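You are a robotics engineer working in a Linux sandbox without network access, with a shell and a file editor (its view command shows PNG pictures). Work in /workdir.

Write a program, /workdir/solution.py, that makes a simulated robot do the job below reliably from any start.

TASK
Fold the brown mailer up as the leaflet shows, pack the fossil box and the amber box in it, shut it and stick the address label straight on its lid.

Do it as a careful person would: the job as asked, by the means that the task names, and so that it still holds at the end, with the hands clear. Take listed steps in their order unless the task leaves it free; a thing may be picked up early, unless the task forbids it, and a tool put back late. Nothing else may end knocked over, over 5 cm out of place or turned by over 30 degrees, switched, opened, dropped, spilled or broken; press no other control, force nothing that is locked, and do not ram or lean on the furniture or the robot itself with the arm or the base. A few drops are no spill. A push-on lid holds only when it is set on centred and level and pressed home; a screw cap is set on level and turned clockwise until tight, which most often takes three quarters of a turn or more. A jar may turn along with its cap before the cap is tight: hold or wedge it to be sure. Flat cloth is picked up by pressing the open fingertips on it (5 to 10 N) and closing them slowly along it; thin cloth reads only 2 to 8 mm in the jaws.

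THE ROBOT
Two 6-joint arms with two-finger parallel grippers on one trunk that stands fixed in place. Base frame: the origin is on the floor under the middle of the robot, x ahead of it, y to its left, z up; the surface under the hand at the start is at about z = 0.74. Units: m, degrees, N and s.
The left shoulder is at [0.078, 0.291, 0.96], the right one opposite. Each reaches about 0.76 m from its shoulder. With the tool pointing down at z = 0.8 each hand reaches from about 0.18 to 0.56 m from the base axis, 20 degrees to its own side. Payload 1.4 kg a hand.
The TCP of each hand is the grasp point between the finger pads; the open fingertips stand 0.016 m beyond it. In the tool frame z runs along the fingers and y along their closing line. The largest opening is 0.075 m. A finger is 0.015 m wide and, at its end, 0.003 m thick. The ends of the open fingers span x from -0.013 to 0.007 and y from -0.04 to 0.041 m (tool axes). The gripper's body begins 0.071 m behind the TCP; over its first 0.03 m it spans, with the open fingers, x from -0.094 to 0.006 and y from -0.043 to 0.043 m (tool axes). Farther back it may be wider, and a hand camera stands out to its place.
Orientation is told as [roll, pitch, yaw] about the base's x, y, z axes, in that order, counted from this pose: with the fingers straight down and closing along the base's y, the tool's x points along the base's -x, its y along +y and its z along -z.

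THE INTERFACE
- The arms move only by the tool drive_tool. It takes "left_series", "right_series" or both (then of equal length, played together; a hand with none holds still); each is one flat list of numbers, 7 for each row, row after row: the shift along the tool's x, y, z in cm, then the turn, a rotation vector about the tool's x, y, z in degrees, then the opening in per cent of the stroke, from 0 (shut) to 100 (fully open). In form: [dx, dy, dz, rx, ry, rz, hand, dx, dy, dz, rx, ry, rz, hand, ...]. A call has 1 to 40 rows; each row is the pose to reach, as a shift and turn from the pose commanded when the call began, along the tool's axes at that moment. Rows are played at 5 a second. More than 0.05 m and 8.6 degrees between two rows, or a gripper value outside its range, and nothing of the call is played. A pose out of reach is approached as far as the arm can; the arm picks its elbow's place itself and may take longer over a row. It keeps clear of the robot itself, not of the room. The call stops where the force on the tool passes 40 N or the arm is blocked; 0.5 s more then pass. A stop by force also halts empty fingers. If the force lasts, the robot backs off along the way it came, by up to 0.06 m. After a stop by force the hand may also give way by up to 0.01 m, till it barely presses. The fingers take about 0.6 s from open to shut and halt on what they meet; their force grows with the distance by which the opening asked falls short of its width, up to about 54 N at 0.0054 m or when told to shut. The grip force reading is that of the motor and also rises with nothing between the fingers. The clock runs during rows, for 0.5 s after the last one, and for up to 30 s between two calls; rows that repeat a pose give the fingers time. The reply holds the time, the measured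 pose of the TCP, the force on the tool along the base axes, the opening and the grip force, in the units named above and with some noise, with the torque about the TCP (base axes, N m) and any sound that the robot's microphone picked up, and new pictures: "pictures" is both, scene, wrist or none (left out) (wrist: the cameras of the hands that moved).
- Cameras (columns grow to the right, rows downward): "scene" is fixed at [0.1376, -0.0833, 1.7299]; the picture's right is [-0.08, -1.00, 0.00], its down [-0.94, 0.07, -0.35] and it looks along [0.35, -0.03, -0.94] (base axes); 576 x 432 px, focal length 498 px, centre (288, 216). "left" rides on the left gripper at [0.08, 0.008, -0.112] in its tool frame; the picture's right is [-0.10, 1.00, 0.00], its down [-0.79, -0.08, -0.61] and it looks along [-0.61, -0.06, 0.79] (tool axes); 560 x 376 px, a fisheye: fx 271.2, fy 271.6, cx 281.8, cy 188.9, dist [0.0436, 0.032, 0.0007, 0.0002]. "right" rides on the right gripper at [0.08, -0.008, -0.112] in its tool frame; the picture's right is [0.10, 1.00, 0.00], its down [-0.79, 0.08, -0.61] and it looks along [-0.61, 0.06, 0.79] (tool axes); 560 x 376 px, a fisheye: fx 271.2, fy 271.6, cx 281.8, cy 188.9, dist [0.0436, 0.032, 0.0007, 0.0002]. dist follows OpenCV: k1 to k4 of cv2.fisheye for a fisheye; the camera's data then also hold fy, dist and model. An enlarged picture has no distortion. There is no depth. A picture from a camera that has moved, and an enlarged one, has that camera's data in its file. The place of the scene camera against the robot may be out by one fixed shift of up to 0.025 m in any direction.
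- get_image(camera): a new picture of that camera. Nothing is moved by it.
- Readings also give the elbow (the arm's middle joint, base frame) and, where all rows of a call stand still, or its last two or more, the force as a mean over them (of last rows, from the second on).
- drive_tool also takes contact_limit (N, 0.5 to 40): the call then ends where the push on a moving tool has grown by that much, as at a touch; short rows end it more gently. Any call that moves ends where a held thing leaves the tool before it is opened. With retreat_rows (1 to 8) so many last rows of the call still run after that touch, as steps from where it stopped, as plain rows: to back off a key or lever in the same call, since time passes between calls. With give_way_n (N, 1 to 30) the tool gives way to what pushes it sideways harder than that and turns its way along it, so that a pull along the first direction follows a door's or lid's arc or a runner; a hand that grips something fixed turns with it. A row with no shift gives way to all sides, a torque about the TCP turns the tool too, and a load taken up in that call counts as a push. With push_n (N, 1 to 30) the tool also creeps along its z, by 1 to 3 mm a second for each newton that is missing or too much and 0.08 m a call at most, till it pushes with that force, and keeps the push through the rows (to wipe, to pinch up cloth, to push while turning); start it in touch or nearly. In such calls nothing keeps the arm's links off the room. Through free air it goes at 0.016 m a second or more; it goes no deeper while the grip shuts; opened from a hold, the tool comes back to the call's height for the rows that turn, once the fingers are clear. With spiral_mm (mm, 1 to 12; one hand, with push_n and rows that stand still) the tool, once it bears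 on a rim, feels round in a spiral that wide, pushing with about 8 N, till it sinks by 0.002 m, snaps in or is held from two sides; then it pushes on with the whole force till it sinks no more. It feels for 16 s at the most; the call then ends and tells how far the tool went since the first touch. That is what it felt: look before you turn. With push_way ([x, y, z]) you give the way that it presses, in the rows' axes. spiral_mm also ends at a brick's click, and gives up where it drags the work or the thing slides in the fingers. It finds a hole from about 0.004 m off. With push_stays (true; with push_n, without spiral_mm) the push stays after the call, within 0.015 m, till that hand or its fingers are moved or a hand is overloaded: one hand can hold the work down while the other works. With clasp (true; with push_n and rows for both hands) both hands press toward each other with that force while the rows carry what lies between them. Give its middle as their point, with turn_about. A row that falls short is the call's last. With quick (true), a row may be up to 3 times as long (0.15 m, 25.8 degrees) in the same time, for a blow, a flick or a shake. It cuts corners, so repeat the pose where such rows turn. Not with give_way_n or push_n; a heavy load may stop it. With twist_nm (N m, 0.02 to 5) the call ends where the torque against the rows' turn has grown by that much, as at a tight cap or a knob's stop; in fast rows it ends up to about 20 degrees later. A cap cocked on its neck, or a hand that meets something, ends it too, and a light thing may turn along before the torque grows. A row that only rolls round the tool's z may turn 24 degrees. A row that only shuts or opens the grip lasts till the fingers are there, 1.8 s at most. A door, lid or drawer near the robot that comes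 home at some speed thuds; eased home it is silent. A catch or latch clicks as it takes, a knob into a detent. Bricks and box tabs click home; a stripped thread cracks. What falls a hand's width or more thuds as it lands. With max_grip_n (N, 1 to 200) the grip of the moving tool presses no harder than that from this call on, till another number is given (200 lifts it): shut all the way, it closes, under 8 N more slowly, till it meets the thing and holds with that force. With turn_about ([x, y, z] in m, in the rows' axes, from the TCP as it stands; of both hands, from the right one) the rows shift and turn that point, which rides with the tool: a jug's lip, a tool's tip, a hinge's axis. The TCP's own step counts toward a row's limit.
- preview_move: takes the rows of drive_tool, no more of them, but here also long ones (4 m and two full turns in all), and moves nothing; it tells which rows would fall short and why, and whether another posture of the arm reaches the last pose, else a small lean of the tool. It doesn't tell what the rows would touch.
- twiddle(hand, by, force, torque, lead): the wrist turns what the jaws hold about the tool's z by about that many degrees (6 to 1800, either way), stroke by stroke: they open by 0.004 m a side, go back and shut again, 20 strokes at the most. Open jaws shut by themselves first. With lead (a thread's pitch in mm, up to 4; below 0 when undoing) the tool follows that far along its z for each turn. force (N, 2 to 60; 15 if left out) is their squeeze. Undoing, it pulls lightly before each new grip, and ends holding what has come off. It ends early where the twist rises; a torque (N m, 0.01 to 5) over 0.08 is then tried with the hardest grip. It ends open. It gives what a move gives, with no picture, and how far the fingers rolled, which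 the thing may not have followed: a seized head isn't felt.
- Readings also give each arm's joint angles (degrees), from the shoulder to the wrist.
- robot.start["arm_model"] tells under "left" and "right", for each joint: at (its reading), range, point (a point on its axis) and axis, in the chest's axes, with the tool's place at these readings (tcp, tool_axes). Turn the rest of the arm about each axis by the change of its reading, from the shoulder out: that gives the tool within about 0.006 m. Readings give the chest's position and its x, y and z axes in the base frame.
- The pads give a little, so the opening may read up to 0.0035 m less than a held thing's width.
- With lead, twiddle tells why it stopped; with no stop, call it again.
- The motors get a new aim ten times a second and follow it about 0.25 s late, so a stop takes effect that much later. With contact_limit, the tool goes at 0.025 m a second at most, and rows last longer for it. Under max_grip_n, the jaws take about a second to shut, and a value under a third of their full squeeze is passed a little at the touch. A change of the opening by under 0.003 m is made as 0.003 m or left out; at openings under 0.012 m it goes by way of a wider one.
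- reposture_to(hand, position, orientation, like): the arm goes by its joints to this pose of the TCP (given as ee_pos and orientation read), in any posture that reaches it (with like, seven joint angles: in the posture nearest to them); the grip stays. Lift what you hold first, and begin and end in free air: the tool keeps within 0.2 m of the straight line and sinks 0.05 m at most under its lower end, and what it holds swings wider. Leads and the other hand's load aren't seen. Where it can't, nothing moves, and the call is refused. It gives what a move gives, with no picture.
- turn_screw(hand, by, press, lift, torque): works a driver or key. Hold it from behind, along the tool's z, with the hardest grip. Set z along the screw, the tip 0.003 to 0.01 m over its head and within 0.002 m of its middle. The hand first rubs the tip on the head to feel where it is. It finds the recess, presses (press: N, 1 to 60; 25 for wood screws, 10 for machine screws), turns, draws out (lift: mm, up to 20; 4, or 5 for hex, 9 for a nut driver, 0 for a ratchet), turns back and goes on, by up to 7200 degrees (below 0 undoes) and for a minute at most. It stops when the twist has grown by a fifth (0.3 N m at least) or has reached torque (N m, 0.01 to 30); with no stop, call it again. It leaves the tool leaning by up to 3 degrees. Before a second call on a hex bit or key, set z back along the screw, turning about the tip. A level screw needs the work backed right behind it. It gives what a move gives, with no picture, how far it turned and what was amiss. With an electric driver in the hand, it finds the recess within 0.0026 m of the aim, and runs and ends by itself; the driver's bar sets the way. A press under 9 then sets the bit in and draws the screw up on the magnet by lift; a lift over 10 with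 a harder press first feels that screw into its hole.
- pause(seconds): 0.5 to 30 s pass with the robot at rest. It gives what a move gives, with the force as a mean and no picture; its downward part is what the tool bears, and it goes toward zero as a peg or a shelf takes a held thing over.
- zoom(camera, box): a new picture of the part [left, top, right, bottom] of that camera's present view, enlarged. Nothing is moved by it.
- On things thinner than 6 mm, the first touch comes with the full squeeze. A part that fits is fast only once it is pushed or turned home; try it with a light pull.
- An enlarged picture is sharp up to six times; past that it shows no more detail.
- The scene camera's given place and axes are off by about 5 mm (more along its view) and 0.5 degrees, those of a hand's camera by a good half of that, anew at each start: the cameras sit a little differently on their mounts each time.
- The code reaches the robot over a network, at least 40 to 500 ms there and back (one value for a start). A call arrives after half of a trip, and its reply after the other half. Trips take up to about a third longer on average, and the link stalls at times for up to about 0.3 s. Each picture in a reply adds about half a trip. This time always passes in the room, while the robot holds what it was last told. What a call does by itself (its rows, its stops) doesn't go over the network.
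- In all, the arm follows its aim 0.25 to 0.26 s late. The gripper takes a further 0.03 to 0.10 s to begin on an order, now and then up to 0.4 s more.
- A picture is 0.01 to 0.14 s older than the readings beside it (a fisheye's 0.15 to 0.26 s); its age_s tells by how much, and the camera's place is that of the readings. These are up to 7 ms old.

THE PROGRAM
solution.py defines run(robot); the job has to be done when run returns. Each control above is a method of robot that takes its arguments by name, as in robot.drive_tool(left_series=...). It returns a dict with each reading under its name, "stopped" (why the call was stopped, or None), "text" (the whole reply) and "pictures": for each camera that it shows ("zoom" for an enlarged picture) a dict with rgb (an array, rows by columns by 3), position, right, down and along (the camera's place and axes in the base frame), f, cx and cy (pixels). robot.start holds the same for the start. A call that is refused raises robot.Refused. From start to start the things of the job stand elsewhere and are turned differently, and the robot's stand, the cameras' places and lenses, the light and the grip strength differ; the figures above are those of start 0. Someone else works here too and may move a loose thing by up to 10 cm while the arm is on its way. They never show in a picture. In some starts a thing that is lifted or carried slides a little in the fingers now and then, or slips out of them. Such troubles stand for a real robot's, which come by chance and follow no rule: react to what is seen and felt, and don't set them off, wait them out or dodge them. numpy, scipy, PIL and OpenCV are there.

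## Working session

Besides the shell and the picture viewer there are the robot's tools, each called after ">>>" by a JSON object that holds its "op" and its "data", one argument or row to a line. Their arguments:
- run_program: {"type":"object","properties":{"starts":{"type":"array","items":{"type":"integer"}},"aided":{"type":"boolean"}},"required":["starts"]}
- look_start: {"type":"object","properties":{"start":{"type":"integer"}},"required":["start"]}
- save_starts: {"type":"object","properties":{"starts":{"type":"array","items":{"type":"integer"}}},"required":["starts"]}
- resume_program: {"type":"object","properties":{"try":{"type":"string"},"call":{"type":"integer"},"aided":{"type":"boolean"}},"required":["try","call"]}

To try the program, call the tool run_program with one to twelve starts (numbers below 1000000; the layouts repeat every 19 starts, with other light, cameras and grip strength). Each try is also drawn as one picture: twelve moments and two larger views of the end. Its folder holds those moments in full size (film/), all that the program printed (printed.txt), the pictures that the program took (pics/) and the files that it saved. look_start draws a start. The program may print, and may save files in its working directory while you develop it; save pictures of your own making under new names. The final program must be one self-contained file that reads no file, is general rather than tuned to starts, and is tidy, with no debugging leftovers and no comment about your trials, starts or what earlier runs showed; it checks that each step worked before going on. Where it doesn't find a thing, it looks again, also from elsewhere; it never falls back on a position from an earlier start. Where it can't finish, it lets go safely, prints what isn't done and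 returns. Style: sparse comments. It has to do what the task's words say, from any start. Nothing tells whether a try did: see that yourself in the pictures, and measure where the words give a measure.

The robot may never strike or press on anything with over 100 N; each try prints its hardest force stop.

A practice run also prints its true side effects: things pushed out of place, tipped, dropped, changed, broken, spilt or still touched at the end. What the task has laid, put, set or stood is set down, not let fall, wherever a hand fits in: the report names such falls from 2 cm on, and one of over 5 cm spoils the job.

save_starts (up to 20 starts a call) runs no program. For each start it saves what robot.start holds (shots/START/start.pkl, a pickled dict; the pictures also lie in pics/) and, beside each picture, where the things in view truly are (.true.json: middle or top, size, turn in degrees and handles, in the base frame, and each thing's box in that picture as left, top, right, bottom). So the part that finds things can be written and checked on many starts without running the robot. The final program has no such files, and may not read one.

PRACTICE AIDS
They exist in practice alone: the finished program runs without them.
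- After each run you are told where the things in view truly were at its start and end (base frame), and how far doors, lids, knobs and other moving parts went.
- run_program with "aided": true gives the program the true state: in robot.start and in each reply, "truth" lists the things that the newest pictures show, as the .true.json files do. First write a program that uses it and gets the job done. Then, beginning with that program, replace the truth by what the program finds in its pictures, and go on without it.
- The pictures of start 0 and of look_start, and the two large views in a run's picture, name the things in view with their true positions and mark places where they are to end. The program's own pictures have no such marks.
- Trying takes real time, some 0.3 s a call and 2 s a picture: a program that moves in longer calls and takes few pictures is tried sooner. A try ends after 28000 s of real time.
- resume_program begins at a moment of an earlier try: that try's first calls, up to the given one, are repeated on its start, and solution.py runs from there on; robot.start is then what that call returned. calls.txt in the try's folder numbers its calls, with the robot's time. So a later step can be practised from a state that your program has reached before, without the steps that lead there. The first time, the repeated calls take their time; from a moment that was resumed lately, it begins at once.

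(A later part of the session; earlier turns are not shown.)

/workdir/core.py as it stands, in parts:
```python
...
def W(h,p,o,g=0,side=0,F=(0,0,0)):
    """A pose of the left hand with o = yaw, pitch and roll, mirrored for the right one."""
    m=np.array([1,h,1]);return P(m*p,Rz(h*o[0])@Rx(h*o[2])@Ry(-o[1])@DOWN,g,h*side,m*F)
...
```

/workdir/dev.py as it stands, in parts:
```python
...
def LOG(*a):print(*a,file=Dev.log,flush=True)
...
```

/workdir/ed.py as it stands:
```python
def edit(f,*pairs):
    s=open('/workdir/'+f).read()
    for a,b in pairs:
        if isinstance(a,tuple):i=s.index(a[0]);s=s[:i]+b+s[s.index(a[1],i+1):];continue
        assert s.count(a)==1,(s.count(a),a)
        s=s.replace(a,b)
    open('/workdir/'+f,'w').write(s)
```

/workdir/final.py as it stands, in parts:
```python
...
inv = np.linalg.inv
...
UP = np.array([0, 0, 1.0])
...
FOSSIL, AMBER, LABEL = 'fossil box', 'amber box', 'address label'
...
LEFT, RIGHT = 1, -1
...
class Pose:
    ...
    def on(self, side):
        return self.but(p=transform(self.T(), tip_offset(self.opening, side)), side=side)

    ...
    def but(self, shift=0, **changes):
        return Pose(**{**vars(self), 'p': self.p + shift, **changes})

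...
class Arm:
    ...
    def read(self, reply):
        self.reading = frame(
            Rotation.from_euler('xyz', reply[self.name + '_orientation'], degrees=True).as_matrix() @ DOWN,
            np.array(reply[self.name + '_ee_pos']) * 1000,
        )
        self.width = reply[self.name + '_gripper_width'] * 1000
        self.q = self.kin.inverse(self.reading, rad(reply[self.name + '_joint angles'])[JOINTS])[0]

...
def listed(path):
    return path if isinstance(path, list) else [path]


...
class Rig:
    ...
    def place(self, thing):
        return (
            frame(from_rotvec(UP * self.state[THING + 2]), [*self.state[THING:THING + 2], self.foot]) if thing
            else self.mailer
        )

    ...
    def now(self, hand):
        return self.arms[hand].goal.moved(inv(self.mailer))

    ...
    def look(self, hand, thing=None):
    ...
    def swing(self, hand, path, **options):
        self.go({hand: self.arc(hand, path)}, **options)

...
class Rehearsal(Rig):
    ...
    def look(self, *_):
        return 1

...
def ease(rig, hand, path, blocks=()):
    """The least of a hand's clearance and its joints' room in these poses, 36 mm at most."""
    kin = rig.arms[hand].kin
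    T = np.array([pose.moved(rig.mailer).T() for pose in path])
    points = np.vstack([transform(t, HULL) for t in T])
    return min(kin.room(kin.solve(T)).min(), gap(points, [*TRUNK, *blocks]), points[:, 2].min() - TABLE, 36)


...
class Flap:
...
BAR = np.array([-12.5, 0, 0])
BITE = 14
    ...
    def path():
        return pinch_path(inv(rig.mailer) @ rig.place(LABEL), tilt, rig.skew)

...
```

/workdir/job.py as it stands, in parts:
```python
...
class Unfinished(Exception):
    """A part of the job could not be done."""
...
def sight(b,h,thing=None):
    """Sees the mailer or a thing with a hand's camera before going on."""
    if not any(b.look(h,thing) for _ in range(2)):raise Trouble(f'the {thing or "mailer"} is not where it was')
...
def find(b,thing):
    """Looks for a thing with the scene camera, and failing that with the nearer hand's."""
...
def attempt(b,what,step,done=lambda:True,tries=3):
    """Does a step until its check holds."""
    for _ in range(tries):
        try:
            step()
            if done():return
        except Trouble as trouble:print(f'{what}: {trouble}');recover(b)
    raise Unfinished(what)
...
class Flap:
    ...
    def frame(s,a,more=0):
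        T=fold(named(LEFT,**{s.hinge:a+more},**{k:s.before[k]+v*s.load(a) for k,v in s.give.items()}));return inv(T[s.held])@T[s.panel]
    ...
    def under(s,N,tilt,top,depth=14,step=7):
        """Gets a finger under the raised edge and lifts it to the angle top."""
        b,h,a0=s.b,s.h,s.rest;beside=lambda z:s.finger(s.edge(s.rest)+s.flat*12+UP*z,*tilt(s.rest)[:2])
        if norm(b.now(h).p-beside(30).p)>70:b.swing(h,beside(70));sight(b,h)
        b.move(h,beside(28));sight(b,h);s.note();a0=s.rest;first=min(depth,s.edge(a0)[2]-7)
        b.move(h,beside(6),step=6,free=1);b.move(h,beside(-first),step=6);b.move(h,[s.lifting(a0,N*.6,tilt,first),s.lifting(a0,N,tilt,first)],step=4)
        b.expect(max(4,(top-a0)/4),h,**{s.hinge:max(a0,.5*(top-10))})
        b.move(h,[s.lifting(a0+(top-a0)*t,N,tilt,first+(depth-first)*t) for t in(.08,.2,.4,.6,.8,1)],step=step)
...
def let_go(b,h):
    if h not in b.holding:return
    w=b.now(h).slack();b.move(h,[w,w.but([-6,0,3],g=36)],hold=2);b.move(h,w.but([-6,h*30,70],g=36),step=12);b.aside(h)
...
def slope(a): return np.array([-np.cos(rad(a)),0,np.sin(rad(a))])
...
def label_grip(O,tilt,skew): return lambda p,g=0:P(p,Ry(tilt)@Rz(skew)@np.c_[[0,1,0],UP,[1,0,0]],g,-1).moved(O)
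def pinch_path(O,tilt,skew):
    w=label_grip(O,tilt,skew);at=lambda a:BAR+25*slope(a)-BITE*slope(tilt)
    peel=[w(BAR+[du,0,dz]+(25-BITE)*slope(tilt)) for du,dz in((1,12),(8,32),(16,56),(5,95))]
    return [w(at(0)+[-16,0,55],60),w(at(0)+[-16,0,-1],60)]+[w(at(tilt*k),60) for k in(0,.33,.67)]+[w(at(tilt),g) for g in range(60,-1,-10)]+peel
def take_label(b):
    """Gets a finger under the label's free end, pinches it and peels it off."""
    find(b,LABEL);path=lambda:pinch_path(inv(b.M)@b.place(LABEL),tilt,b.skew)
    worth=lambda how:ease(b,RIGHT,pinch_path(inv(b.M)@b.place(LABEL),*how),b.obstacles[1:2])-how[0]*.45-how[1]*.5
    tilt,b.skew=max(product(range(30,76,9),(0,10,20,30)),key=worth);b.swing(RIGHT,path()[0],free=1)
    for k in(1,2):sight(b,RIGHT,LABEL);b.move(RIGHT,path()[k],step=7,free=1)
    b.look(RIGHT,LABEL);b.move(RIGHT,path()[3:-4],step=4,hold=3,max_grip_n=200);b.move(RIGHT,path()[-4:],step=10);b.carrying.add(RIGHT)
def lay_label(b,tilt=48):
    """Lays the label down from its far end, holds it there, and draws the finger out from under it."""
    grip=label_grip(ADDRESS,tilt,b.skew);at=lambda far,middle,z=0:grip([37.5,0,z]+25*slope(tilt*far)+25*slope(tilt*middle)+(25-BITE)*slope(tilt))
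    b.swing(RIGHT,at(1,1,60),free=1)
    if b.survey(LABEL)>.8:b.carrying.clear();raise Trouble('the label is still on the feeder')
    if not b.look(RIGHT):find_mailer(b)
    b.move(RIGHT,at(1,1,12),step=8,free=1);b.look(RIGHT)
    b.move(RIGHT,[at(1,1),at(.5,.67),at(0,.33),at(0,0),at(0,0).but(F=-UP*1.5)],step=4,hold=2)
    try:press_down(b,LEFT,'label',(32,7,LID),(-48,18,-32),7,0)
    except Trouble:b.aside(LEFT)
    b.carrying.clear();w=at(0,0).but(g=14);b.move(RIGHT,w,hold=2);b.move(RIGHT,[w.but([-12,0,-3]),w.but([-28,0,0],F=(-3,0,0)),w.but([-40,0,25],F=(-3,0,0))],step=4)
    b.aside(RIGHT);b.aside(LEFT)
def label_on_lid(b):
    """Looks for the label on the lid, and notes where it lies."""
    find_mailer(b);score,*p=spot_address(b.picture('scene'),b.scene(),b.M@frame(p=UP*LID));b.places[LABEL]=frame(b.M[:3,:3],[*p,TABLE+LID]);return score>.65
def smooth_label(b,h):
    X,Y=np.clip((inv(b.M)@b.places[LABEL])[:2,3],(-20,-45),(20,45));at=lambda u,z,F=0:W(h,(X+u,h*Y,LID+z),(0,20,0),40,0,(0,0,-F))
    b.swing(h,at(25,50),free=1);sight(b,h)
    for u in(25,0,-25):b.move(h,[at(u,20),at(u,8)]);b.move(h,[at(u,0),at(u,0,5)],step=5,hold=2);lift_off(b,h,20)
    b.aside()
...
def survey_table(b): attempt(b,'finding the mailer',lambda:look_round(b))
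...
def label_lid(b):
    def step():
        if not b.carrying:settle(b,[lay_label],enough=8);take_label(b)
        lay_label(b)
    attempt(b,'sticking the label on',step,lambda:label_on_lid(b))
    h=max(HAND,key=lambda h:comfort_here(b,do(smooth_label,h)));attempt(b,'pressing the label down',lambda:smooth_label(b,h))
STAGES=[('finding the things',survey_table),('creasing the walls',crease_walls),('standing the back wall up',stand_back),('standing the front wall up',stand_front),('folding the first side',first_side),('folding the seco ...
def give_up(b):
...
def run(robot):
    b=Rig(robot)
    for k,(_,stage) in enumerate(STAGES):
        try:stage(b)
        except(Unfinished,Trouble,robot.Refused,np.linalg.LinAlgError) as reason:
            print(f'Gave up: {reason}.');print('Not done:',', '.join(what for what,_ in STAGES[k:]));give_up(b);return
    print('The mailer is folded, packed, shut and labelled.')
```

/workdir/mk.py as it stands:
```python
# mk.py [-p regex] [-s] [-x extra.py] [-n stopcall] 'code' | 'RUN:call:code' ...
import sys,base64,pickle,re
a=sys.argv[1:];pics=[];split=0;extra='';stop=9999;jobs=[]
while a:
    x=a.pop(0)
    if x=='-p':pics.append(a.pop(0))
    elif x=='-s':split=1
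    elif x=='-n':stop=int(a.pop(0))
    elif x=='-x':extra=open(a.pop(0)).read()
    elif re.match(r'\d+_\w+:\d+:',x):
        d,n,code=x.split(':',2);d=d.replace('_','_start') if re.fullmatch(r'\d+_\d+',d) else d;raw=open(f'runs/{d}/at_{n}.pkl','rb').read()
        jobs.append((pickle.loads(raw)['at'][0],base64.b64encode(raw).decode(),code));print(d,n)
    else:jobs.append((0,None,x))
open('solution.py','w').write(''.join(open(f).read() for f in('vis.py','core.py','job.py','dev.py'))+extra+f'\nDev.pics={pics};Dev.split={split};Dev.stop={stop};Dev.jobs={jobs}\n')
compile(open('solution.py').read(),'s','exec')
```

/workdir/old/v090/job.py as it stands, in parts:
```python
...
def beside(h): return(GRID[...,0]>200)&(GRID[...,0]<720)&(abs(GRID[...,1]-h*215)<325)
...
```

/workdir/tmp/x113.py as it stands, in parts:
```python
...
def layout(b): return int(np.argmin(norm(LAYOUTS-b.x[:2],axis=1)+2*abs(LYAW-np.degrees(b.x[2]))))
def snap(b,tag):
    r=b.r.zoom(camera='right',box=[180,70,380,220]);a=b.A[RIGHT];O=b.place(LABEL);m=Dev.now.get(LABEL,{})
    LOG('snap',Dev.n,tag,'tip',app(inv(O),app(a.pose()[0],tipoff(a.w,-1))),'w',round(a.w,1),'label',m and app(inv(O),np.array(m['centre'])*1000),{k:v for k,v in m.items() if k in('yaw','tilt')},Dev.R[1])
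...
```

View /workdir/tmp/a.png

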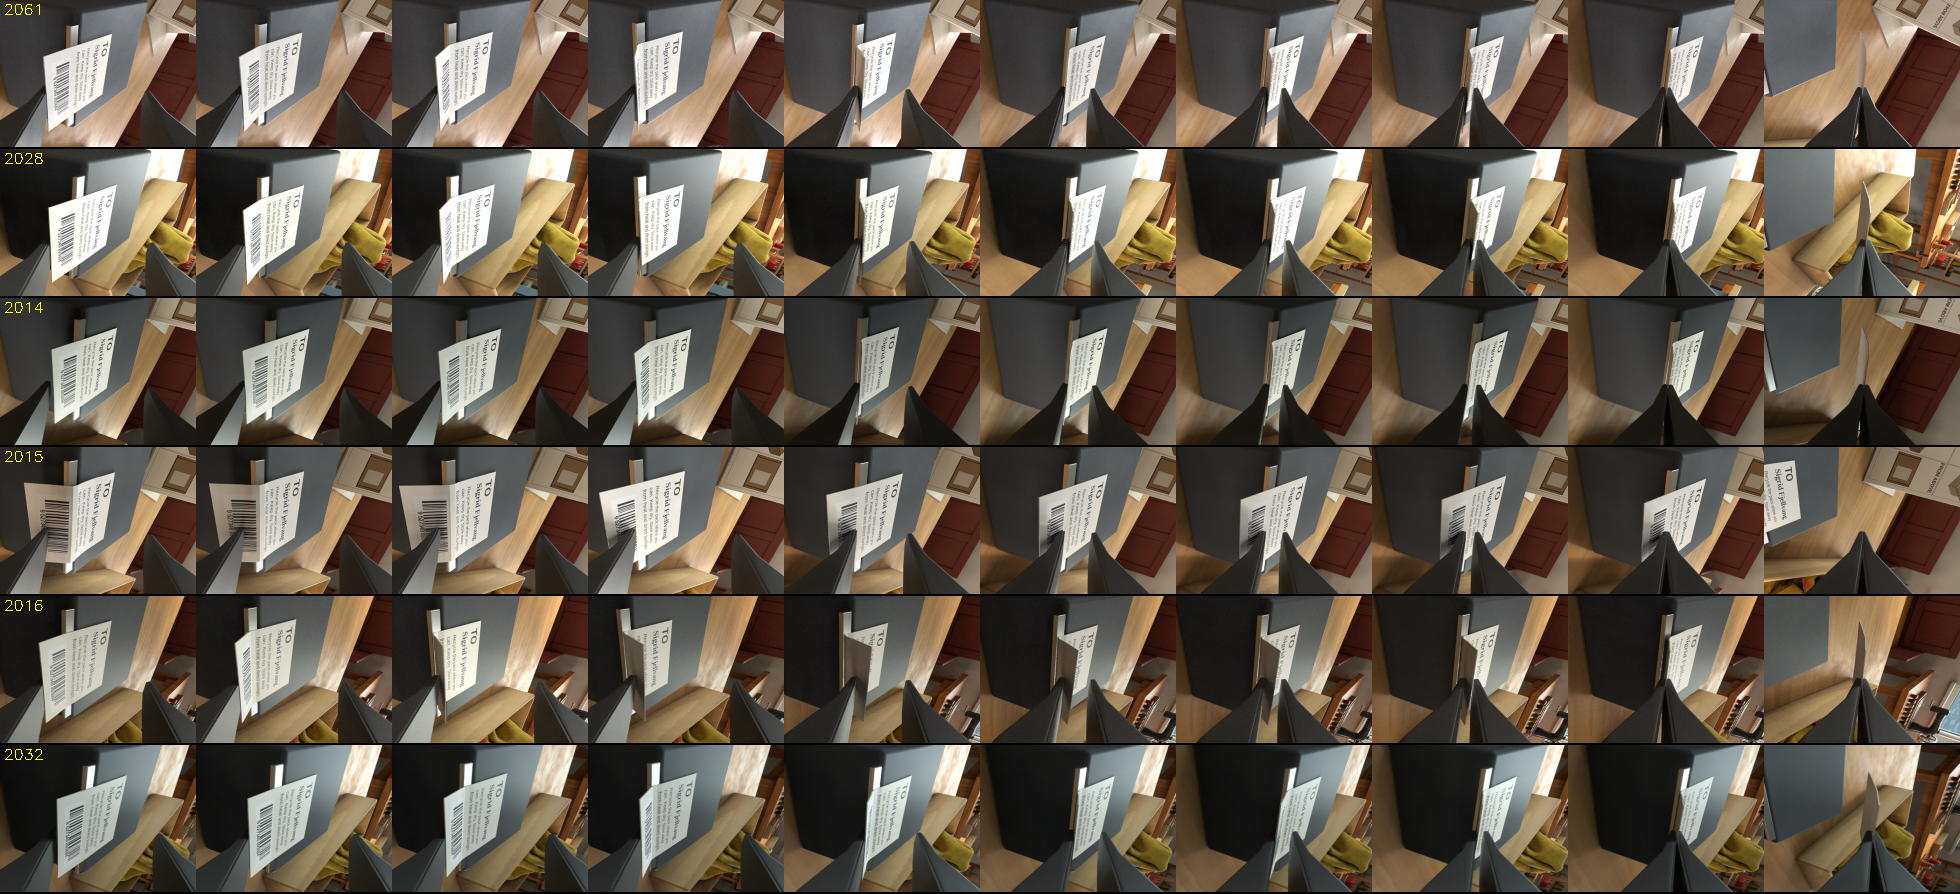

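```bash
cd /workdir; grep -n -A8 'def spot_address' vis.py; sed -n 135,385p job.py
```

```text
303:def spot_address(cam,C,lid):
304-    top,seen=top_view(cam,C,lid[2,3]);image=likeness(top,LABEL,wood(top[seen]))*seen;yaw=np.degrees(np.arctan2(lid[1,0],lid[0,0]))
305-    mask=paint([rectangle(*SIZE[LABEL][:2])],yaw,30)
306-    return best_match(lambda _:((image,mask),(-image,grown(mask,4)-mask)),[yaw],norm(GRID-lid[:2,3],axis=-1)<70)[:3]
307-def spot_thing(cam,C,name,allowed):
308-    length,width,height=SIZE[name];top,seen=top_view(cam,C,FOOT[name]+height*.7);image=likeness(top,name,wood(top[seen]))*seen
309-    mask=lambda yaw:paint([rectangle(length,width)],yaw,80)
310-    def box(yaw): return(image,mask(yaw)&grown(1-mask(yaw),4)),(-image,grown(mask(yaw),5)-mask(yaw))
311-    if name!=LABEL:return best_match(box,range(-90,90,5),allowed)
    def load(s,a): return np.clip((a-s.rest)/(s.most-s.rest),0,1)
    def frame(s,a,more=0):
        T=fold(named(LEFT,**{s.hinge:a+more},**{k:s.before[k]+v*s.load(a) for k,v in s.give.items()}));return inv(T[s.held])@T[s.panel]
    def edge(s,a): return app(s.frame(a),s.p)+s.off
    def lever(s,a,inset=0): return app(s.frame(a,1)-s.frame(a),s.p-inset*s.n)/rad(1)
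    def finger(s,p,lean,pitch,F=(0,0,0)): return W(s.h,p,(s.yaw,pitch,s.way*lean),s.g,-s.way,np.array(F))
    def at(s,a,lean,pitch,inset=0,N=0,load=1):
        T=s.frame(a);F=-N*T[:3,:3]@s.n;v=s.lever(a,inset);F=F+T[:3,2]*(s.M*s.load(a)-F@v)/(T[:3,2]@v)
        return s.finger(app(T,s.p-inset*s.n)+s.off,lean,pitch,F*load+.2*N*UP)
    def flick(s,N,top,pitch,lean=8):
        """Catches a flat panel's edge on a finger's pad and lifts it; tells whether it stayed there."""
        b,h=s.b,s.h;e=s.p*[1,1,0];p=e+s.n*9;w=lambda p,F=(0,0,0):s.finger(p,lean,pitch,F)
        b.swing(h,[w(p+UP*90-s.n*30),w(p+UP*35)]);sight(b,h);b.move(h,w(p+UP*12),step=4,free=1);b.move(h,w(p-UP),step=3);e=e+UP*b.tip(h)[2]
        b.move(h,[w(e+s.n*9,-UP),w(e,-s.n*2-UP)],step=2,hold=1);b.move(h,[w(e,-s.n*2-UP*4.5),w(e,-s.n*N-UP*4)],step=2);s.off=(b.tip(h)*[1,h,1]-s.p)*[1,1,0]
        b.move(h,[s.at(0,lean,pitch,0,N).but(UP*2)]+[s.at(a,lean,pitch,0,N) for a in(7,14,top)],step=24);held=b.force(h)*[1,h,1]@s.n<-1.8
        s.most,s.rest=top,.43*(top-10);back=s.rest+.2*(top-s.rest)
        b.move(h,[s.at(back,lean,pitch,0,2),s.at(back,lean,pitch,-14,0,0)],step=14);s.off*=0;s.measure(s.rest if held else 3);return held
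    def loosen(s,N,*how):
        if not any(s.edge(s.rest)[2]>18 or s.flick(N+more,*how) and s.edge(s.rest)[2]>11 for more in(0,.5,1,0,1,.5)):raise Trouble('the edge does not come up')
    def lifting(s,a,N,tilt,depth):
        lean,pitch=tilt(a)[:2];v=s.lever(a);shut=s.g==0
        up=rad(np.clip(lean-18*shut+14,0,90-np.degrees(np.arctan2(-v@s.flat,v[2]))));d=UP*np.sin(up)-s.flat*np.cos(up)
        return s.finger(s.edge(a)-UP*depth-s.flat*(depth*np.tan(rad(lean))-shut*(3+.3*depth)),lean,pitch,d*max(N,s.M*s.load(a)/(d@v)))
    def under(s,N,tilt,top,depth=14,step=7):
        """Gets a finger under the raised edge and lifts it to the angle top."""
        b,h,a0=s.b,s.h,s.rest;beside=lambda z:s.finger(s.edge(s.rest)+s.flat*12+UP*z,*tilt(s.rest)[:2])
        if norm(b.now(h).p-beside(30).p)>70:b.swing(h,beside(70));sight(b,h)
        b.move(h,beside(28));sight(b,h);s.note();a0=s.rest;first=min(depth,s.edge(a0)[2]-7)
        b.move(h,beside(6),step=6,free=1);b.move(h,beside(-first),step=6);b.move(h,[s.lifting(a0,N*.6,tilt,first),s.lifting(a0,N,tilt,first)],step=4)
        b.expect(max(4,(top-a0)/4),h,**{s.hinge:max(a0,.5*(top-10))})
        b.move(h,[s.lifting(a0+(top-a0)*t,N,tilt,first+(depth-first)*t) for t in(.08,.2,.4,.6,.8,1)],step=step)
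    def let_down(s,tilt,top,keep):
        s.most,s.rest=top,max(s.rest,keep*(top-10));s.b.move(s.h,[s.lifting(a,.3,tilt,14) for a in np.linspace(top,s.rest,4)[1:]],step=14)
        s.b.move(s.h,s.b.now(s.h).slack().but(s.n*[16,16*s.h,0]))
def wing(b,h,hinge,yaw,give,held='base'): return Flap(b,h,'wing',(200.5,98.4),(.947,.321),hinge,320,yaw,give,held)
def crease_back(b,h):
    press_down(b,-h,'base',(0,-5,3),(-90,30,0),15,30,(3,-1));f=wing(b,h,'back',-64,dict(lid=13,wing=10));tilt=table((0,18,15),(50,15,35))
    f.loosen(4.8,32,12);f.under(1.5,tilt,58,step=14);f.let_down(tilt,58,.45);f.measure(f.rest)
def crease_front(b,h):
    """Holds the front wall down and lifts all the rest by a wing."""
    press_down(b,-h,'front wall',(-65,15,3),(-90,14,0),15,0,(2,-1));f=wing(b,h,'front',-80,dict(back=25,lid=7,wing=5),'front');tilt=table((0,12,20),(14,22,30),(42,12,30))
    def held(front,back,g=0):
        T=fold({'front':front,'back':back,'lid':6});p=app(inv(T['front'])@T['wingL'],f.p-18*f.n);x,_,z=p+[54,0,0]
        return W(h,p,(-90,30,front+back-84),g,0,np.array([-z,0,x])*320/(x*x+z*z))
    f.under(1,tilt,f.most,18,14);start=f.most,f.before['back']+25;b.move(h,held(*start,6),step=8);b.move(h,held(*start),hold=3);b.check_pinch(h)
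    b.expect(6,front=10);b.move(h,[held(30,41),held(43,36)],step=10);b.wait(8);b.move(h,held(38,36).on(h).but(g=30),step=10);f.let_down(tilt,43,.5);lift_off(b,-h,60)
    b.expect(5,front=15,back=b.ang['back']);b.expect(8,h,wing=5);b.look(-h);b.look(h);b.survey()
def hold_side(b,h): press_down(b,h,'side',(-15,186,3),(0,0,0),22,30)
def raise_back(b,h):
    hold_side(b,-h);f=wing(b,h,'back',-85,dict(lid=13,wing=10));f.g=0
    tilt=table((20,18,25,14),(55,18,43,14),(85,15,45,14),(100,15,45,42),(135,0,40,42));f.under(1.5,tilt,max(65,f.rest+8),step=14);f.give=dict(lid=9,wing=5);extra=0;b.expect(20,back=55)
    for angles in((80,88),(100,112),(124,134)):
        path=[f.at(a,*tilt(a)) for a in angles];b.move(h,[w.but(F=w.F+extra) for w in path],step=10);extra=.7*(b.force(h)-path[-1].F)*[1,1,0]
    b.wait(25);f.most,f.rest=135,77
    b.move(h,[f.at(a,*tilt(a)) for a in np.linspace(135,f.rest,5)[1:]]+[f.at(f.rest-12,*tilt(f.rest)[:2],inset) for inset in(14,-25)],step=14)
    b.move(h,b.now(h).but([0,h*80,0]));b.expect(20,back=75);b.expect(8,h,wing=b.angle(h,'wing'));b.aside(h);b.survey()
def press_back(b,h):
    """Bends the back wall far over, so that it stays upright when let go."""
    hold_side(b,-h);tilt=table((60,-36,-50),(75,-24,-46),(100,-10,-40),(125,0,-25),(145,-5,-12))
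    def at(a,F=0,off=0,down=0):
        T=fold({'back':a})['back'];return W(h,app(T,[101,66,-6-off]),(0,*tilt(a)),F=T[:3,2]*F-UP*down)
    way_in=lambda w:[w.but([-30,h*130,110]),w.but([12,h*90,70]),w.but([6,h*30,22]),w]
    b.swing(h,way_in(at(b.ang['back'],0,9))[:2]);sight(b,h);a0=b.ang['back'];b.move(h,way_in(at(a0,0,9))[2:],step=15,free=1)
    b.move(h,[at(a,7*(a-a0)/(135-a0)) for a in np.linspace(a0,133,7)],step=9);reached=138
    for k in range(4):
        b.expect(5,back=max(138+2.5*k,reached));b.expect(8,earBL=-8,earBR=-8);b.survey();reached=b.ang['back'];b.expect(10,back=80)
        if reached>142.5:break
        b.move(h,at(138+k,7+k*.6,0,2+k*1.2),step=5,hold=5)
    b.wait(30);b.move(h,[at(a,7*(a-86)/54) for a in np.linspace(140,86,5)],step=12);b.move(h,way_in(at(81,0,9))[::-1],step=20)
    b.expect(8,back=86);b.expect(7,earBL=-9,earBR=-9);b.aside();b.survey()
def raise_front(b,h):
    """Stands the front wall up and keeps it pinched."""
    press_down(b,-h,'floor',(-3,50,3),(-90,38,0),15,42,(-2.5,0),1);f=Flap(b,h,'front',(-112.6,56),(-1,0),'front',320,-90)
    f.under(2,table((15,25,25),(55,22,35),(86,0,35)),86,18);grip=lambda z,pitch,g,F:W(h,(-54,58,z),(-90,pitch,0),g,-1,F)
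    b.move(h,[grip(40,36,20,(5,0,0)),grip(10,36,20,(4.5,0,-3)),grip(10,36,8,(3,0,-3))],step=8);b.move(h,grip(10,36,0,(0,0,-3)),hold=3);b.check_pinch(h)
    w=b.now(-h).slack();b.move(-h,[w.but(UP*5),w.but([0,-h*60,70]),w.but([0,-h*140,110])]);b.aside(-h)
    b.bear(h,grip(7,30,0,(0,0,-17)),'front',hold=10);b.fix(front=90);b.doubt(4);b.survey()
def take_front(b,h):
    """Pinches the standing front wall and holds the mailer down by it."""
    if b.holding.get(h)=='front':return
    at=lambda z,g,F=0:W(h,(-55,47+(z-36)*.4,z),(-90,35,0),g,0,(0,0,-F))
    b.swing(h,[at(130,44).but([-20,0,0]),at(85,44)]);sight(b,h);b.move(h,at(36,44),step=12,free=1);b.move(h,at(36,0),hold=3,max_grip_n=200);b.check_pinch(h)
    b.bear(h,at(36,0,15),'front',hold=3);b.doubt(4);b.survey()
def hold_front(b,h):
    """Takes the front wall again if it was let go; it springs back until a side is locked."""
    if b.holding.get(h)=='front' or 'back' in b.fixed:return take_front(b,h)
    b.fixed=b.fixed-{'front'};b.expect(15,front=50);b.survey();raise_front(b,h)
def let_go(b,h):
    if h not in b.holding:return
    w=b.now(h).slack();b.move(h,[w,w.but([-6,0,3],g=36)],hold=2);b.move(h,w.but([-6,h*30,70],g=36),step=12);b.aside(h)
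def free_hands(b):
    for h in list(b.holding):let_go(b,h);b.doubt(4);b.survey()
def turn_ear(b,h,ear,wall,tilt,r,height,top,M=100,extra=0):
    """Sweeps an ear or a wing past its place and lets it spring back; wall gives its carrier's angle."""
    parent,_,pivot,outline=PANELS[ear+'L'];X=np.sign(outline[0][0])*(54+height)
    def at(a,load=1,off=0):
        T=fold({**b.ang,parent:wall(a),ear+'L':a})[ear+'L'];return W(h,app(T,[X,pivot+r-min(a,60)/6,-3-off]),tilt(a),F=T[:3,2]*M*load/r)
    first=lambda:at(b.angle(h,ear),0,14);b.swing(h,[first().but([0,h*25,150]),first().but([0,h*25,60])],step=20);sight(b,h);a0=b.angle(h,ear)
    b.move(h,[first().but([0,h*25,30]),first()],step=20);rest=.6*(top-10);b.expect(30,h,**{ear:rest})
    b.move(h,[at(a0,0)]+[at(a) for a in np.linspace(max(14,a0+10),top,8)],step=7);b.insist(h,extra);b.wait(25)
    b.move(h,[at(a,load) for a,load in zip(np.linspace(top,rest,4)[1:],(.6,.3,0))]+[at(rest,0,10)],step=12)
    w=b.now(h);b.move(h,[w.but([-10,h*25,40]),w.but([-25,h*50,100])])
    if parent not in b.fixed:b.expect(8,**{parent:wall(top)})
    b.look(h);b.expect(5,h,**{ear:b.angle(h,ear)});b.aside(h);b.survey()
def back_ear(b,h):
    hold_front(b,-h);free='back' not in b.fixed;wall=lambda a:np.interp(a,(0,14,60,125),(b.ang['back'],88,84,75) if free else(89,89,88,84))
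    turn_ear(b,h,'earB',wall,table((0,15,12,-45),(45,15,15,-45),(90,0,42,-40),(150,-10,46,-27)),39,22,150 if free else 145)
def front_ear(b,h): hold_front(b,-h);turn_ear(b,h,'earF',lambda a:88,lambda a:(-90,38,0),38,28,126)
def nudge_back(b,h):
    """Pushes the back wall upright by its wing."""
    hold_front(b,-h);at=lambda X,Y=106,Z=104,F=0:W(h,(X,Y,Z),(0,22,-35),F=(-F,0,0));X=86+120/np.tan(rad(b.ang['back']))
    b.swing(h,[at(0,200,120),at(X,175,110),at(X)]);b.move(h,at(57,F=1),step=10);b.move(h,at(90),step=10);b.move(h,[at(95,175,110),at(0,200,120)])
    b.expect(8,back=84);b.aside(h);b.survey()
def U(a): return np.array([0,np.cos(rad(a)),np.sin(rad(a))])
SIDE=np.array([-5,85.6,1.4]);SIDE_PITCH=27
def lift_side(b,h):
    """Lifts the side flap off the table and creases its three folds."""
    f=Flap(b,h,'inner',(-5,207.2),(0,1),'top',80,5,dict(outer=10,inner=13));f.loosen(3,45,8);f.yaw=0
    held=lambda outer,psi,M,g=0,r=38:W(h,SIDE+59.1*U(outer)+6.8*U(psi-8)+r*U(psi),(0,SIDE_PITCH,psi-90),g,0,U(outer+90)*M/59)
    try:f.under(1,table((15,25,10),(57,10,SIDE_PITCH)),57,18);b.move(h,held(10,80,70,6),step=8);b.move(h,held(10,80,70),hold=3);b.check_pinch(h)
    except Trouble:
        '# From above, a flat flap looks much like a slightly raised one.'
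        b.expect(5,h,top=0);raise
    b.expect(10,h,outer=40,top=20);b.expect(3,h,inner=1)
    b.move(h,[held(16,82,190),held(35,90,190),held(55,97,200),held(70,101,210),held(80,104,230)],step=8);b.wait(3)
    b.move(h,[held(60,85,100),held(40,65,0),held(40,65,0,24),held(40,65,0,24,85)],step=12);b.move(h,b.now(h).but(U(-25)*[1,45*h,45]))
    b.look(h);b.survey()
def roll_side(b,h):
    """Stands the outer wall up and turns the inner wall over it with the open fingers."""
    a0=b.angle(h,'outer');p0=b.angle(h,'top')+b.angle(h,'inner')
    def spot(outer,phi,r,off=0):
        top=min(phi-min(8,(phi-p0)/4),95);corner=SIDE+59.1*U(outer);return corner,corner+6.8*U(outer+top)+(r-6.8)*U(outer+phi)+(2.5+off)*U(outer+phi-90)
    def push(outer,phi,r,off=0):
        corner,p=spot(outer,phi,r,off);F=np.linalg.solve([np.cross([1,0,0],p-c)[1:] for c in(SIDE,corner)],[200*(outer-a0)/(90-a0),80*min(1,(phi-p0)/28)])
        return W(h,p,(0,SIDE_PITCH,-42),44,-1,[0,*F])
    def turn(phi,r,F):
        back=np.array([SIDE[0],87.2,35]);d=spot(90,phi,r)[1]-back;return W(h,back,(0,SIDE_PITCH,-np.degrees(np.arctan2(d[2],-d[1]))),norm(d),1,[0,*F])
    def prop(outer,r,roll,off=0): return W(h,SIDE+r*U(outer)+(1.4+off)*U(outer-90),(0,SIDE_PITCH,roll),75,1,U(outer+90)*(outer-32)*3/r)
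    if p0<55:
        b.move(h,[push(a0,p0,70,25),push(a0,p0,22,14)],step=15,free=1)
        b.move(h,[push(a0,p0,22),push((a0+90)/2,p0+11,23),push(89,52,25),push(90,68,26),push(90,82,28)],step=7)
    else:
        b.swing(h,prop(32,125,-60,8));sight(b,h);b.move(h,[prop(32,50,-60,8),prop(47,51,-59),prop(62,52,-58),prop(76,50,-55),prop(90,48,-52)],step=7)
    b.expect(6,h,outer=40,top=55,inner=45);b.move(h,[turn(95,28,(-3,-2.7)),turn(115,29,(-4,-3)),turn(135,30,(-4.5,-3)),turn(155,32,(-4.5,-3))],step=7)
    if norm(b.error(h))>16:raise Trouble('the inner wall does not turn in')
def astride(h,z,g,F=(0,0,0),X=SIDE[0],Y=82.2,roll=0): return W(h,(X,Y,z),(0,SIDE_PITCH,roll),g,0,F)
def turn_down(b,h):
    at=partial(astride,h,Y=74,roll=4);b.move(h,[at(30,24,(0,-3,-6),Y=76),at(12,28,(0,-3,-11)),at(17,28,(0,-3,0))],step=4)
def lock_side(b,h):
    """Pinches both walls and pushes the inner one down until its tabs click into the floor."""
    at=partial(astride,h);push=27
    for z in(18,24):
        b.move(h,at(z,0,roll=4),hold=6,max_grip_n=200);b.check_pinch(h,7,20)
        if b.tip(h)[2]>36:raise Trouble('the fingers do not get astride the side wall')
        b.move(h,at(z,0),max_grip_n=15,hold=3)
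        for grip in(15,13,11,9):
            try:b.move(h,at(12,0,(9,0,-push)),hold=7,max_grip_n=grip)
            except Trouble:push-=3
            if b.clicks>1:break
        b.move(h,at(7,0,(4,0,-20)),max_grip_n=200,hold=3);b.move(h,[at(9,0),at(12,26)],hold=2)
        if b.clicks:break
        b.move(h,at(24,26),step=4)
    b.move(h,at(84,26,X=-30),step=12);b.aside(h)
def close_side(b,h):
    if b.clicks:return
    hold_front(b,-h)
    if b.angle(h,'outer')<30 and b.angle(h,'top')+b.angle(h,'inner')<55:lift_side(b,h)
    if 'back' not in b.fixed:
        b.expect(4,back=b.ang['back']);b.look(h);b.survey()
        if b.ang['back']<85:nudge_back(b,h)
    roll_side(b,h);turn_down(b,h);lock_side(b,h)
def side_steps(h): return [partial(step,h=h) for step in(back_ear,front_ear,close_side)]
def fold_over(b,what,step,h,hinge,good,fair):
    """Folds a flap, again if need be, until it stays at a good angle, or in the end at a fair one."""
    with suppress(Unfinished):work(b,what,step,h,lambda:b.angle(h,hinge)>good)
    if b.angle(h,hinge)<fair:raise Unfinished(what)
def fold_side(b,h):
    name=HAND[h];b.clicks=0;make_room(b,side_steps(h))
    fold_over(b,f'folding in the {name} back ear',back_ear,h,'earB',74 if 'back' in b.fixed else 84,70)
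    if b.ang['back']<82:work(b,'standing the back wall up',nudge_back,h,lambda:b.ang['back']>80)
    fold_over(b,f'folding in the {name} front ear',front_ear,h,'earF',74,66)
    work(b,f'rolling the {name} side wall',close_side,h,lambda:b.clicks>0,4)
    b.fix(h,outer=89.6,top=82,inner=98,earF=90,earB=90,front=89.5,back=89.5);b.doubt(4);b.survey()
'# Packing'
def box_grip(p,g=0,F=0,roll=0): return W(LEFT,p,(0,30,roll),g,0,(0,0,-F))
def in_mailer(b,thing): return(abs((inv(b.M)@b.places[thing])[:2,3])<(50,75)).all()
def over_box(b,place,turn,roll,heights=(4,45,85,130,190),g=72,F=0):
    """Poses above a box; the high ones lie nearer to the arm."""
    nearer=np.clip([400,300,0]-place[:3,3],-150,150)*[1,1,0]/300
    return [box_grip((-6,0,z),g,F,roll).moved(place@frame(Rz(turn))).but(nearer*max(z-85,0)).moved(inv(b.M)) for z in heights]
def best_grip(b,thing,blocks=()):
    """The turn and the roll of the hand with which a box is easiest to take."""
    worth=lambda how:min(ease(b,LEFT,over_box(b,b.places[thing],*how),[*b.obstacles[1:],*blocks]),24)-abs(how[1])/2
    return max(product((0,180),(0,-6,6,-12,12)),key=worth)
def take_box(b,thing):
    how=best_grip(b,thing,[(O@inv(b.M),half) for O,half in OPEN_MAILER]);at=lambda *heights,**grip:over_box(b,b.place(thing),*how,heights,**grip)
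    held=partial(b.check_pinch,LEFT,SIZE[thing][1]-6,SIZE[thing][1]+4)
    def seen_from(z): b.move(LEFT,at(z),free=1);return b.look(LEFT,thing)>.42
    b.swing(LEFT,at(190,85),free=1);b.look(LEFT,thing)
    if not any(map(seen_from,(40,85,130))):raise Trouble(f'the {thing} is not where it was')
    if b.now(LEFT).p[2]>60:b.move(LEFT,at(40))
    b.move(LEFT,at(9)+at(5,F=2),step=12);b.put_back=b.A[LEFT].goal;b.move(LEFT,at(4,g=0,F=2),hold=4,max_grip_n=14);held()
    b.carrying.add(LEFT);b.move(LEFT,at(25,g=0),step=12);held();b.move(LEFT,at(85,190,g=0))
def put_box(b,thing=FOSSIL,Y=-28):
    """Sets the held box down in the mailer; tells whether it is then seen there."""
    width=SIZE[thing][1];held=partial(b.check_pinch,LEFT,width-6,width+4);at=lambda X,z,*grip:box_grip((X,Y,z),*grip);outside=box_grip((-45,170,185))
    b.swing(LEFT,outside);held();b.move(LEFT,at(-20,90),free=1);held();sight(b,LEFT)
    b.move(LEFT,[at(-5,55),at(-3,12)],step=12);held();b.move(LEFT,at(-3,6,0,2),step=4,hold=2);b.carrying.clear();b.move(LEFT,at(-3,6,width+5,1),hold=6)
    b.move(LEFT,[box_grip(p,width+5) for p in((-5,Y*.85,40),(-25,Y*.7,90))],step=15,max_grip_n=200)
    b.expect_thing(*app(b.M,(3,Y,0))[:2],b.x[2],TABLE+CARD);seen=b.look(LEFT,thing);b.move(LEFT,outside.but(g=width+5),step=15);b.aside();return seen
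def make_way(b):
    """Brings the mailer to where the hand gets into it, and past it to the boxes."""
    waiting=[thing for thing in(FOSSIL,AMBER) if thing in b.places and not in_mailer(b,thing)]
    b.reserved=[app(b.M@w.T(),HULL) for thing in waiting for w in over_box(b,b.places[thing],*best_grip(b,thing))]
    settle(b,[partial(put_box,Y=Y) for Y in(-28,31)],enough=14);b.reserved=[]
    free_hands(b)
def pack(b,thing,Y):
    """Puts a box into the mailer, and tells how far to the left it lies there."""
    def step():
        if not b.carrying:
            make_way(b);find(b,thing)
            if in_mailer(b,thing):return
            make_way(b);take_box(b,thing)
        seen=put_box(b,thing,Y);b.places[thing]=b.place(thing)
        if not seen:
            '# The walls may hide it; it is only fetched again if it shows outside.'
            with suppress(Trouble):find(b,thing)
    attempt(b,f'packing the {thing}',step,lambda:in_mailer(b,thing),5);return(inv(b.M)@b.places.pop(thing))[1,3]
'# Shutting the lid'
def fold_wing(b,h):
    take_front(b,-h);lid=table((0,0),(14,10),(60,8),(90,2),(160,-4))
    turn_ear(b,h,'wing',lambda a:lid(a)[0],table((0,15,12,-45),(45,15,15,-45),(90,0,42,-40),(160,-10,56,-27)),40,121,160,80,.5)
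def bend_tuck(b,h,top=76,lean=42):
    take_front(b,-h);upright=fold({'back':90})['tuck']
    def at(a,g=0,out=0,M=0):
        w=W(h,app(upright,[244+out*np.cos(rad(lean)),48+out*np.sin(rad(lean)),CARD/2]),(-90,lean,0),g)
        return w.moved(fold({**b.ang,'tuck':a})['tuck']@inv(upright)).but(F=(M/103,0,0))
    a0=b.ang['tuck'];b.swing(h,[at(a0,44,70).but([-40,h*70,0]),at(a0,44,50)]);sight(b,h);b.move(h,at(a0,44),step=12,free=1);b.move(h,at(a0),hold=3);b.check_pinch(h);rest=.6*(top-10);b.expect(12,tuck=rest)
    b.move(h,[at(a,M=170) for a in np.linspace(max(a0,14),top,4)]);b.wait(6)
    b.move(h,[at(rest),at(rest,30),at(rest,30,50)],step=15);b.expect(3,lid=0);b.look(h);b.aside(h);b.survey()
def on_corner(h,p,tilt,g,side,F=(0,0,0)):
    w=W(h,p,(-90,25,0),g,side,F);R=Ry(-tilt)@w.R;return w.but(-2.5*R[:,2],R=R)
def corner(b,lid,tuck,off=0,Y=24,r=35):
    """A point on the tuck flap and one on the lid, on either side of their crease, and the two hinges."""
    T=fold({**b.ang,'lid':lid,'tuck':tuck});return app(T['tuck'],[216+r,Y,-off]),app(T['lid'],[216-r,Y,0]),app(T['lid'],[(112.9,Y,0),(216,Y,0)])
def lead_in(b,h,last=68):
    """Grips the corner of lid and tuck flap, and leads the flap in behind the front wall."""
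    def press(lid,tuck,tilt,g,moments=(0,0),off=0):
        p,_,hinges=corner(b,lid,tuck,off);Fx,Fz=np.linalg.solve(np.cross([0,-1,0],p-hinges)[:,::2],moments);return on_corner(h,p,tilt,g,-1,(Fx,0,Fz))
    def grip(lid):
        front,rear,hinges=corner(b,lid,118);p=(front+rear)/2;d=rear-front;x,_,z=hinges[0]-p;down=min(4.5,200/x)
```

```bash
cd /workdir; python3 - <<'E'
from ed import edit
src=open('job.py').read()
a=src.index('def pinch_path');z=src.index('def lay_label')
new='''def pinch_path(O,tilt,skew):
    """Five moves: over the label, beside its free end, under it, lifting it and pinching it."""
    w=label_grip(O,tilt,skew);under=lambda a:BAR+25*slope(a)-(BITE-3.5)*slope(tilt)-2*UP;beside=w([-48,0,under(0)[2]],60)
    '# The tool stands still while the fingers shut; if it lagged, the free end would tip up and jam between them.'
    pinch=lambda g:w(BAR+(25-BITE)*slope(tilt)-2*UP).on(0).but(g=g);lift=[w(under((tilt-30)*k),g) for k,g in((.5,60),(1,60),(1,50),(1,40))]
    return [beside.but(UP*55)],[beside],[w(under(0),60)],lift+[pinch(30)],[pinch(g) for g in(24,18,12,6,0)]
def peel_path(O,tilt,skew): return [label_grip(O,tilt,skew)(BAR+[du,0,dz]+(25-BITE)*slope(tilt)) for du,dz in((1,12),(8,32),(16,56),(5,95))]
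def take_label(b):
    """Gets a finger under the label's free end, pinches it and peels it off."""
    find(b,LABEL);label=lambda:inv(b.M)@b.place(LABEL);path=lambda k:pinch_path(label(),tilt,b.skew)[k]
    worth=lambda how:ease(b,RIGHT,sum(pinch_path(label(),*how),peel_path(label(),*how)),b.obstacles[1:2])-how[0]*.45-how[1]*.5
    tilt,b.skew=max(product(range(30,76,9),(0,10,20,30)),key=worth);b.swing(RIGHT,path(0),free=1)
    for k in(1,2):sight(b,RIGHT,LABEL);b.move(RIGHT,path(k),step=7,free=1)
    b.look(RIGHT,LABEL);b.move(RIGHT,path(3),step=4,hold=2,max_grip_n=200)
    '# From here on the label may stick to a finger, so it is peeled off even after a stop.'
    with suppress(Trouble):b.move(RIGHT,path(4),hold=3)
    b.carrying.add(RIGHT);b.move(RIGHT,peel_path(label(),tilt,b.skew),step=10)
'''
open('job.py','w').write(src[:a]+new+src[z:])
edit('job.py',("""    if b.holding.get(h)=='front':return
    at=lambda z,g,F=0:W(h,(-55""","""    if b.holding.get(h)=='front':return
    let_go(b,-h);at=lambda z,g,F=0:W(h,(-55"""),
("except(Unfinished,Trouble,robot.Refused,np.linalg.LinAlgError) as reason:","except Exception as reason:"),
("attempt(b,'pressing the label down',lambda:smooth_label(b,h))","attempt(b,'pressing the label down',lambda:smooth_label(b,h))\n    if(abs(offset)>(18,50)).any():raise Unfinished('the label overhangs the lid')"),
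("attempt(b,'sticking the label on',step,lambda:label_on_lid(b))","attempt(b,'sticking the label on',step,lambda:label_on_lid(b));offset=(inv(b.M)@b.places[LABEL])[:2,3]"))
E
cat > tmp/x114.py <<'E'
exec(open('/workdir/tmp/x113.py').read().split('def slow')[0]) if 0 else None
E
python3 - <<'E'
s=open('/workdir/tmp/x113.py').read().split('def slow')[0]
s+='''def fast(b,offs):
    global pinch_path
    survey_table(b);d=offs.get(layout(b),(0,0,0));old=pinch_path;pinch_path=lambda O,*how:old(O@frame(p=d),*how)
    mv=b.move
    def move(h,path,**k):
        try:mv(h,path,**k)
        except Trouble as t:LOG('* stop',t);raise
        if h==RIGHT and k:snap(b,listed(path)[-1].g)
    b.move=move;take_label(b);del b.move;LOG('* layout',layout(b),'d',d,'tilt',np.degrees(np.arcsin(-b.now(RIGHT).R[2,2])).round(),b.skew)
'''
open('/workdir/tmp/x114.py','w').write(s)
E
python3 mk.py -x tmp/x114.py 'fast(b,{9:(0,0,8),14:(5,0,5),0:(-6,0,-4),1:(6,0,-3),4:(0,0,-3),6:(4,0,4)})'
```

```text
(no output)
```

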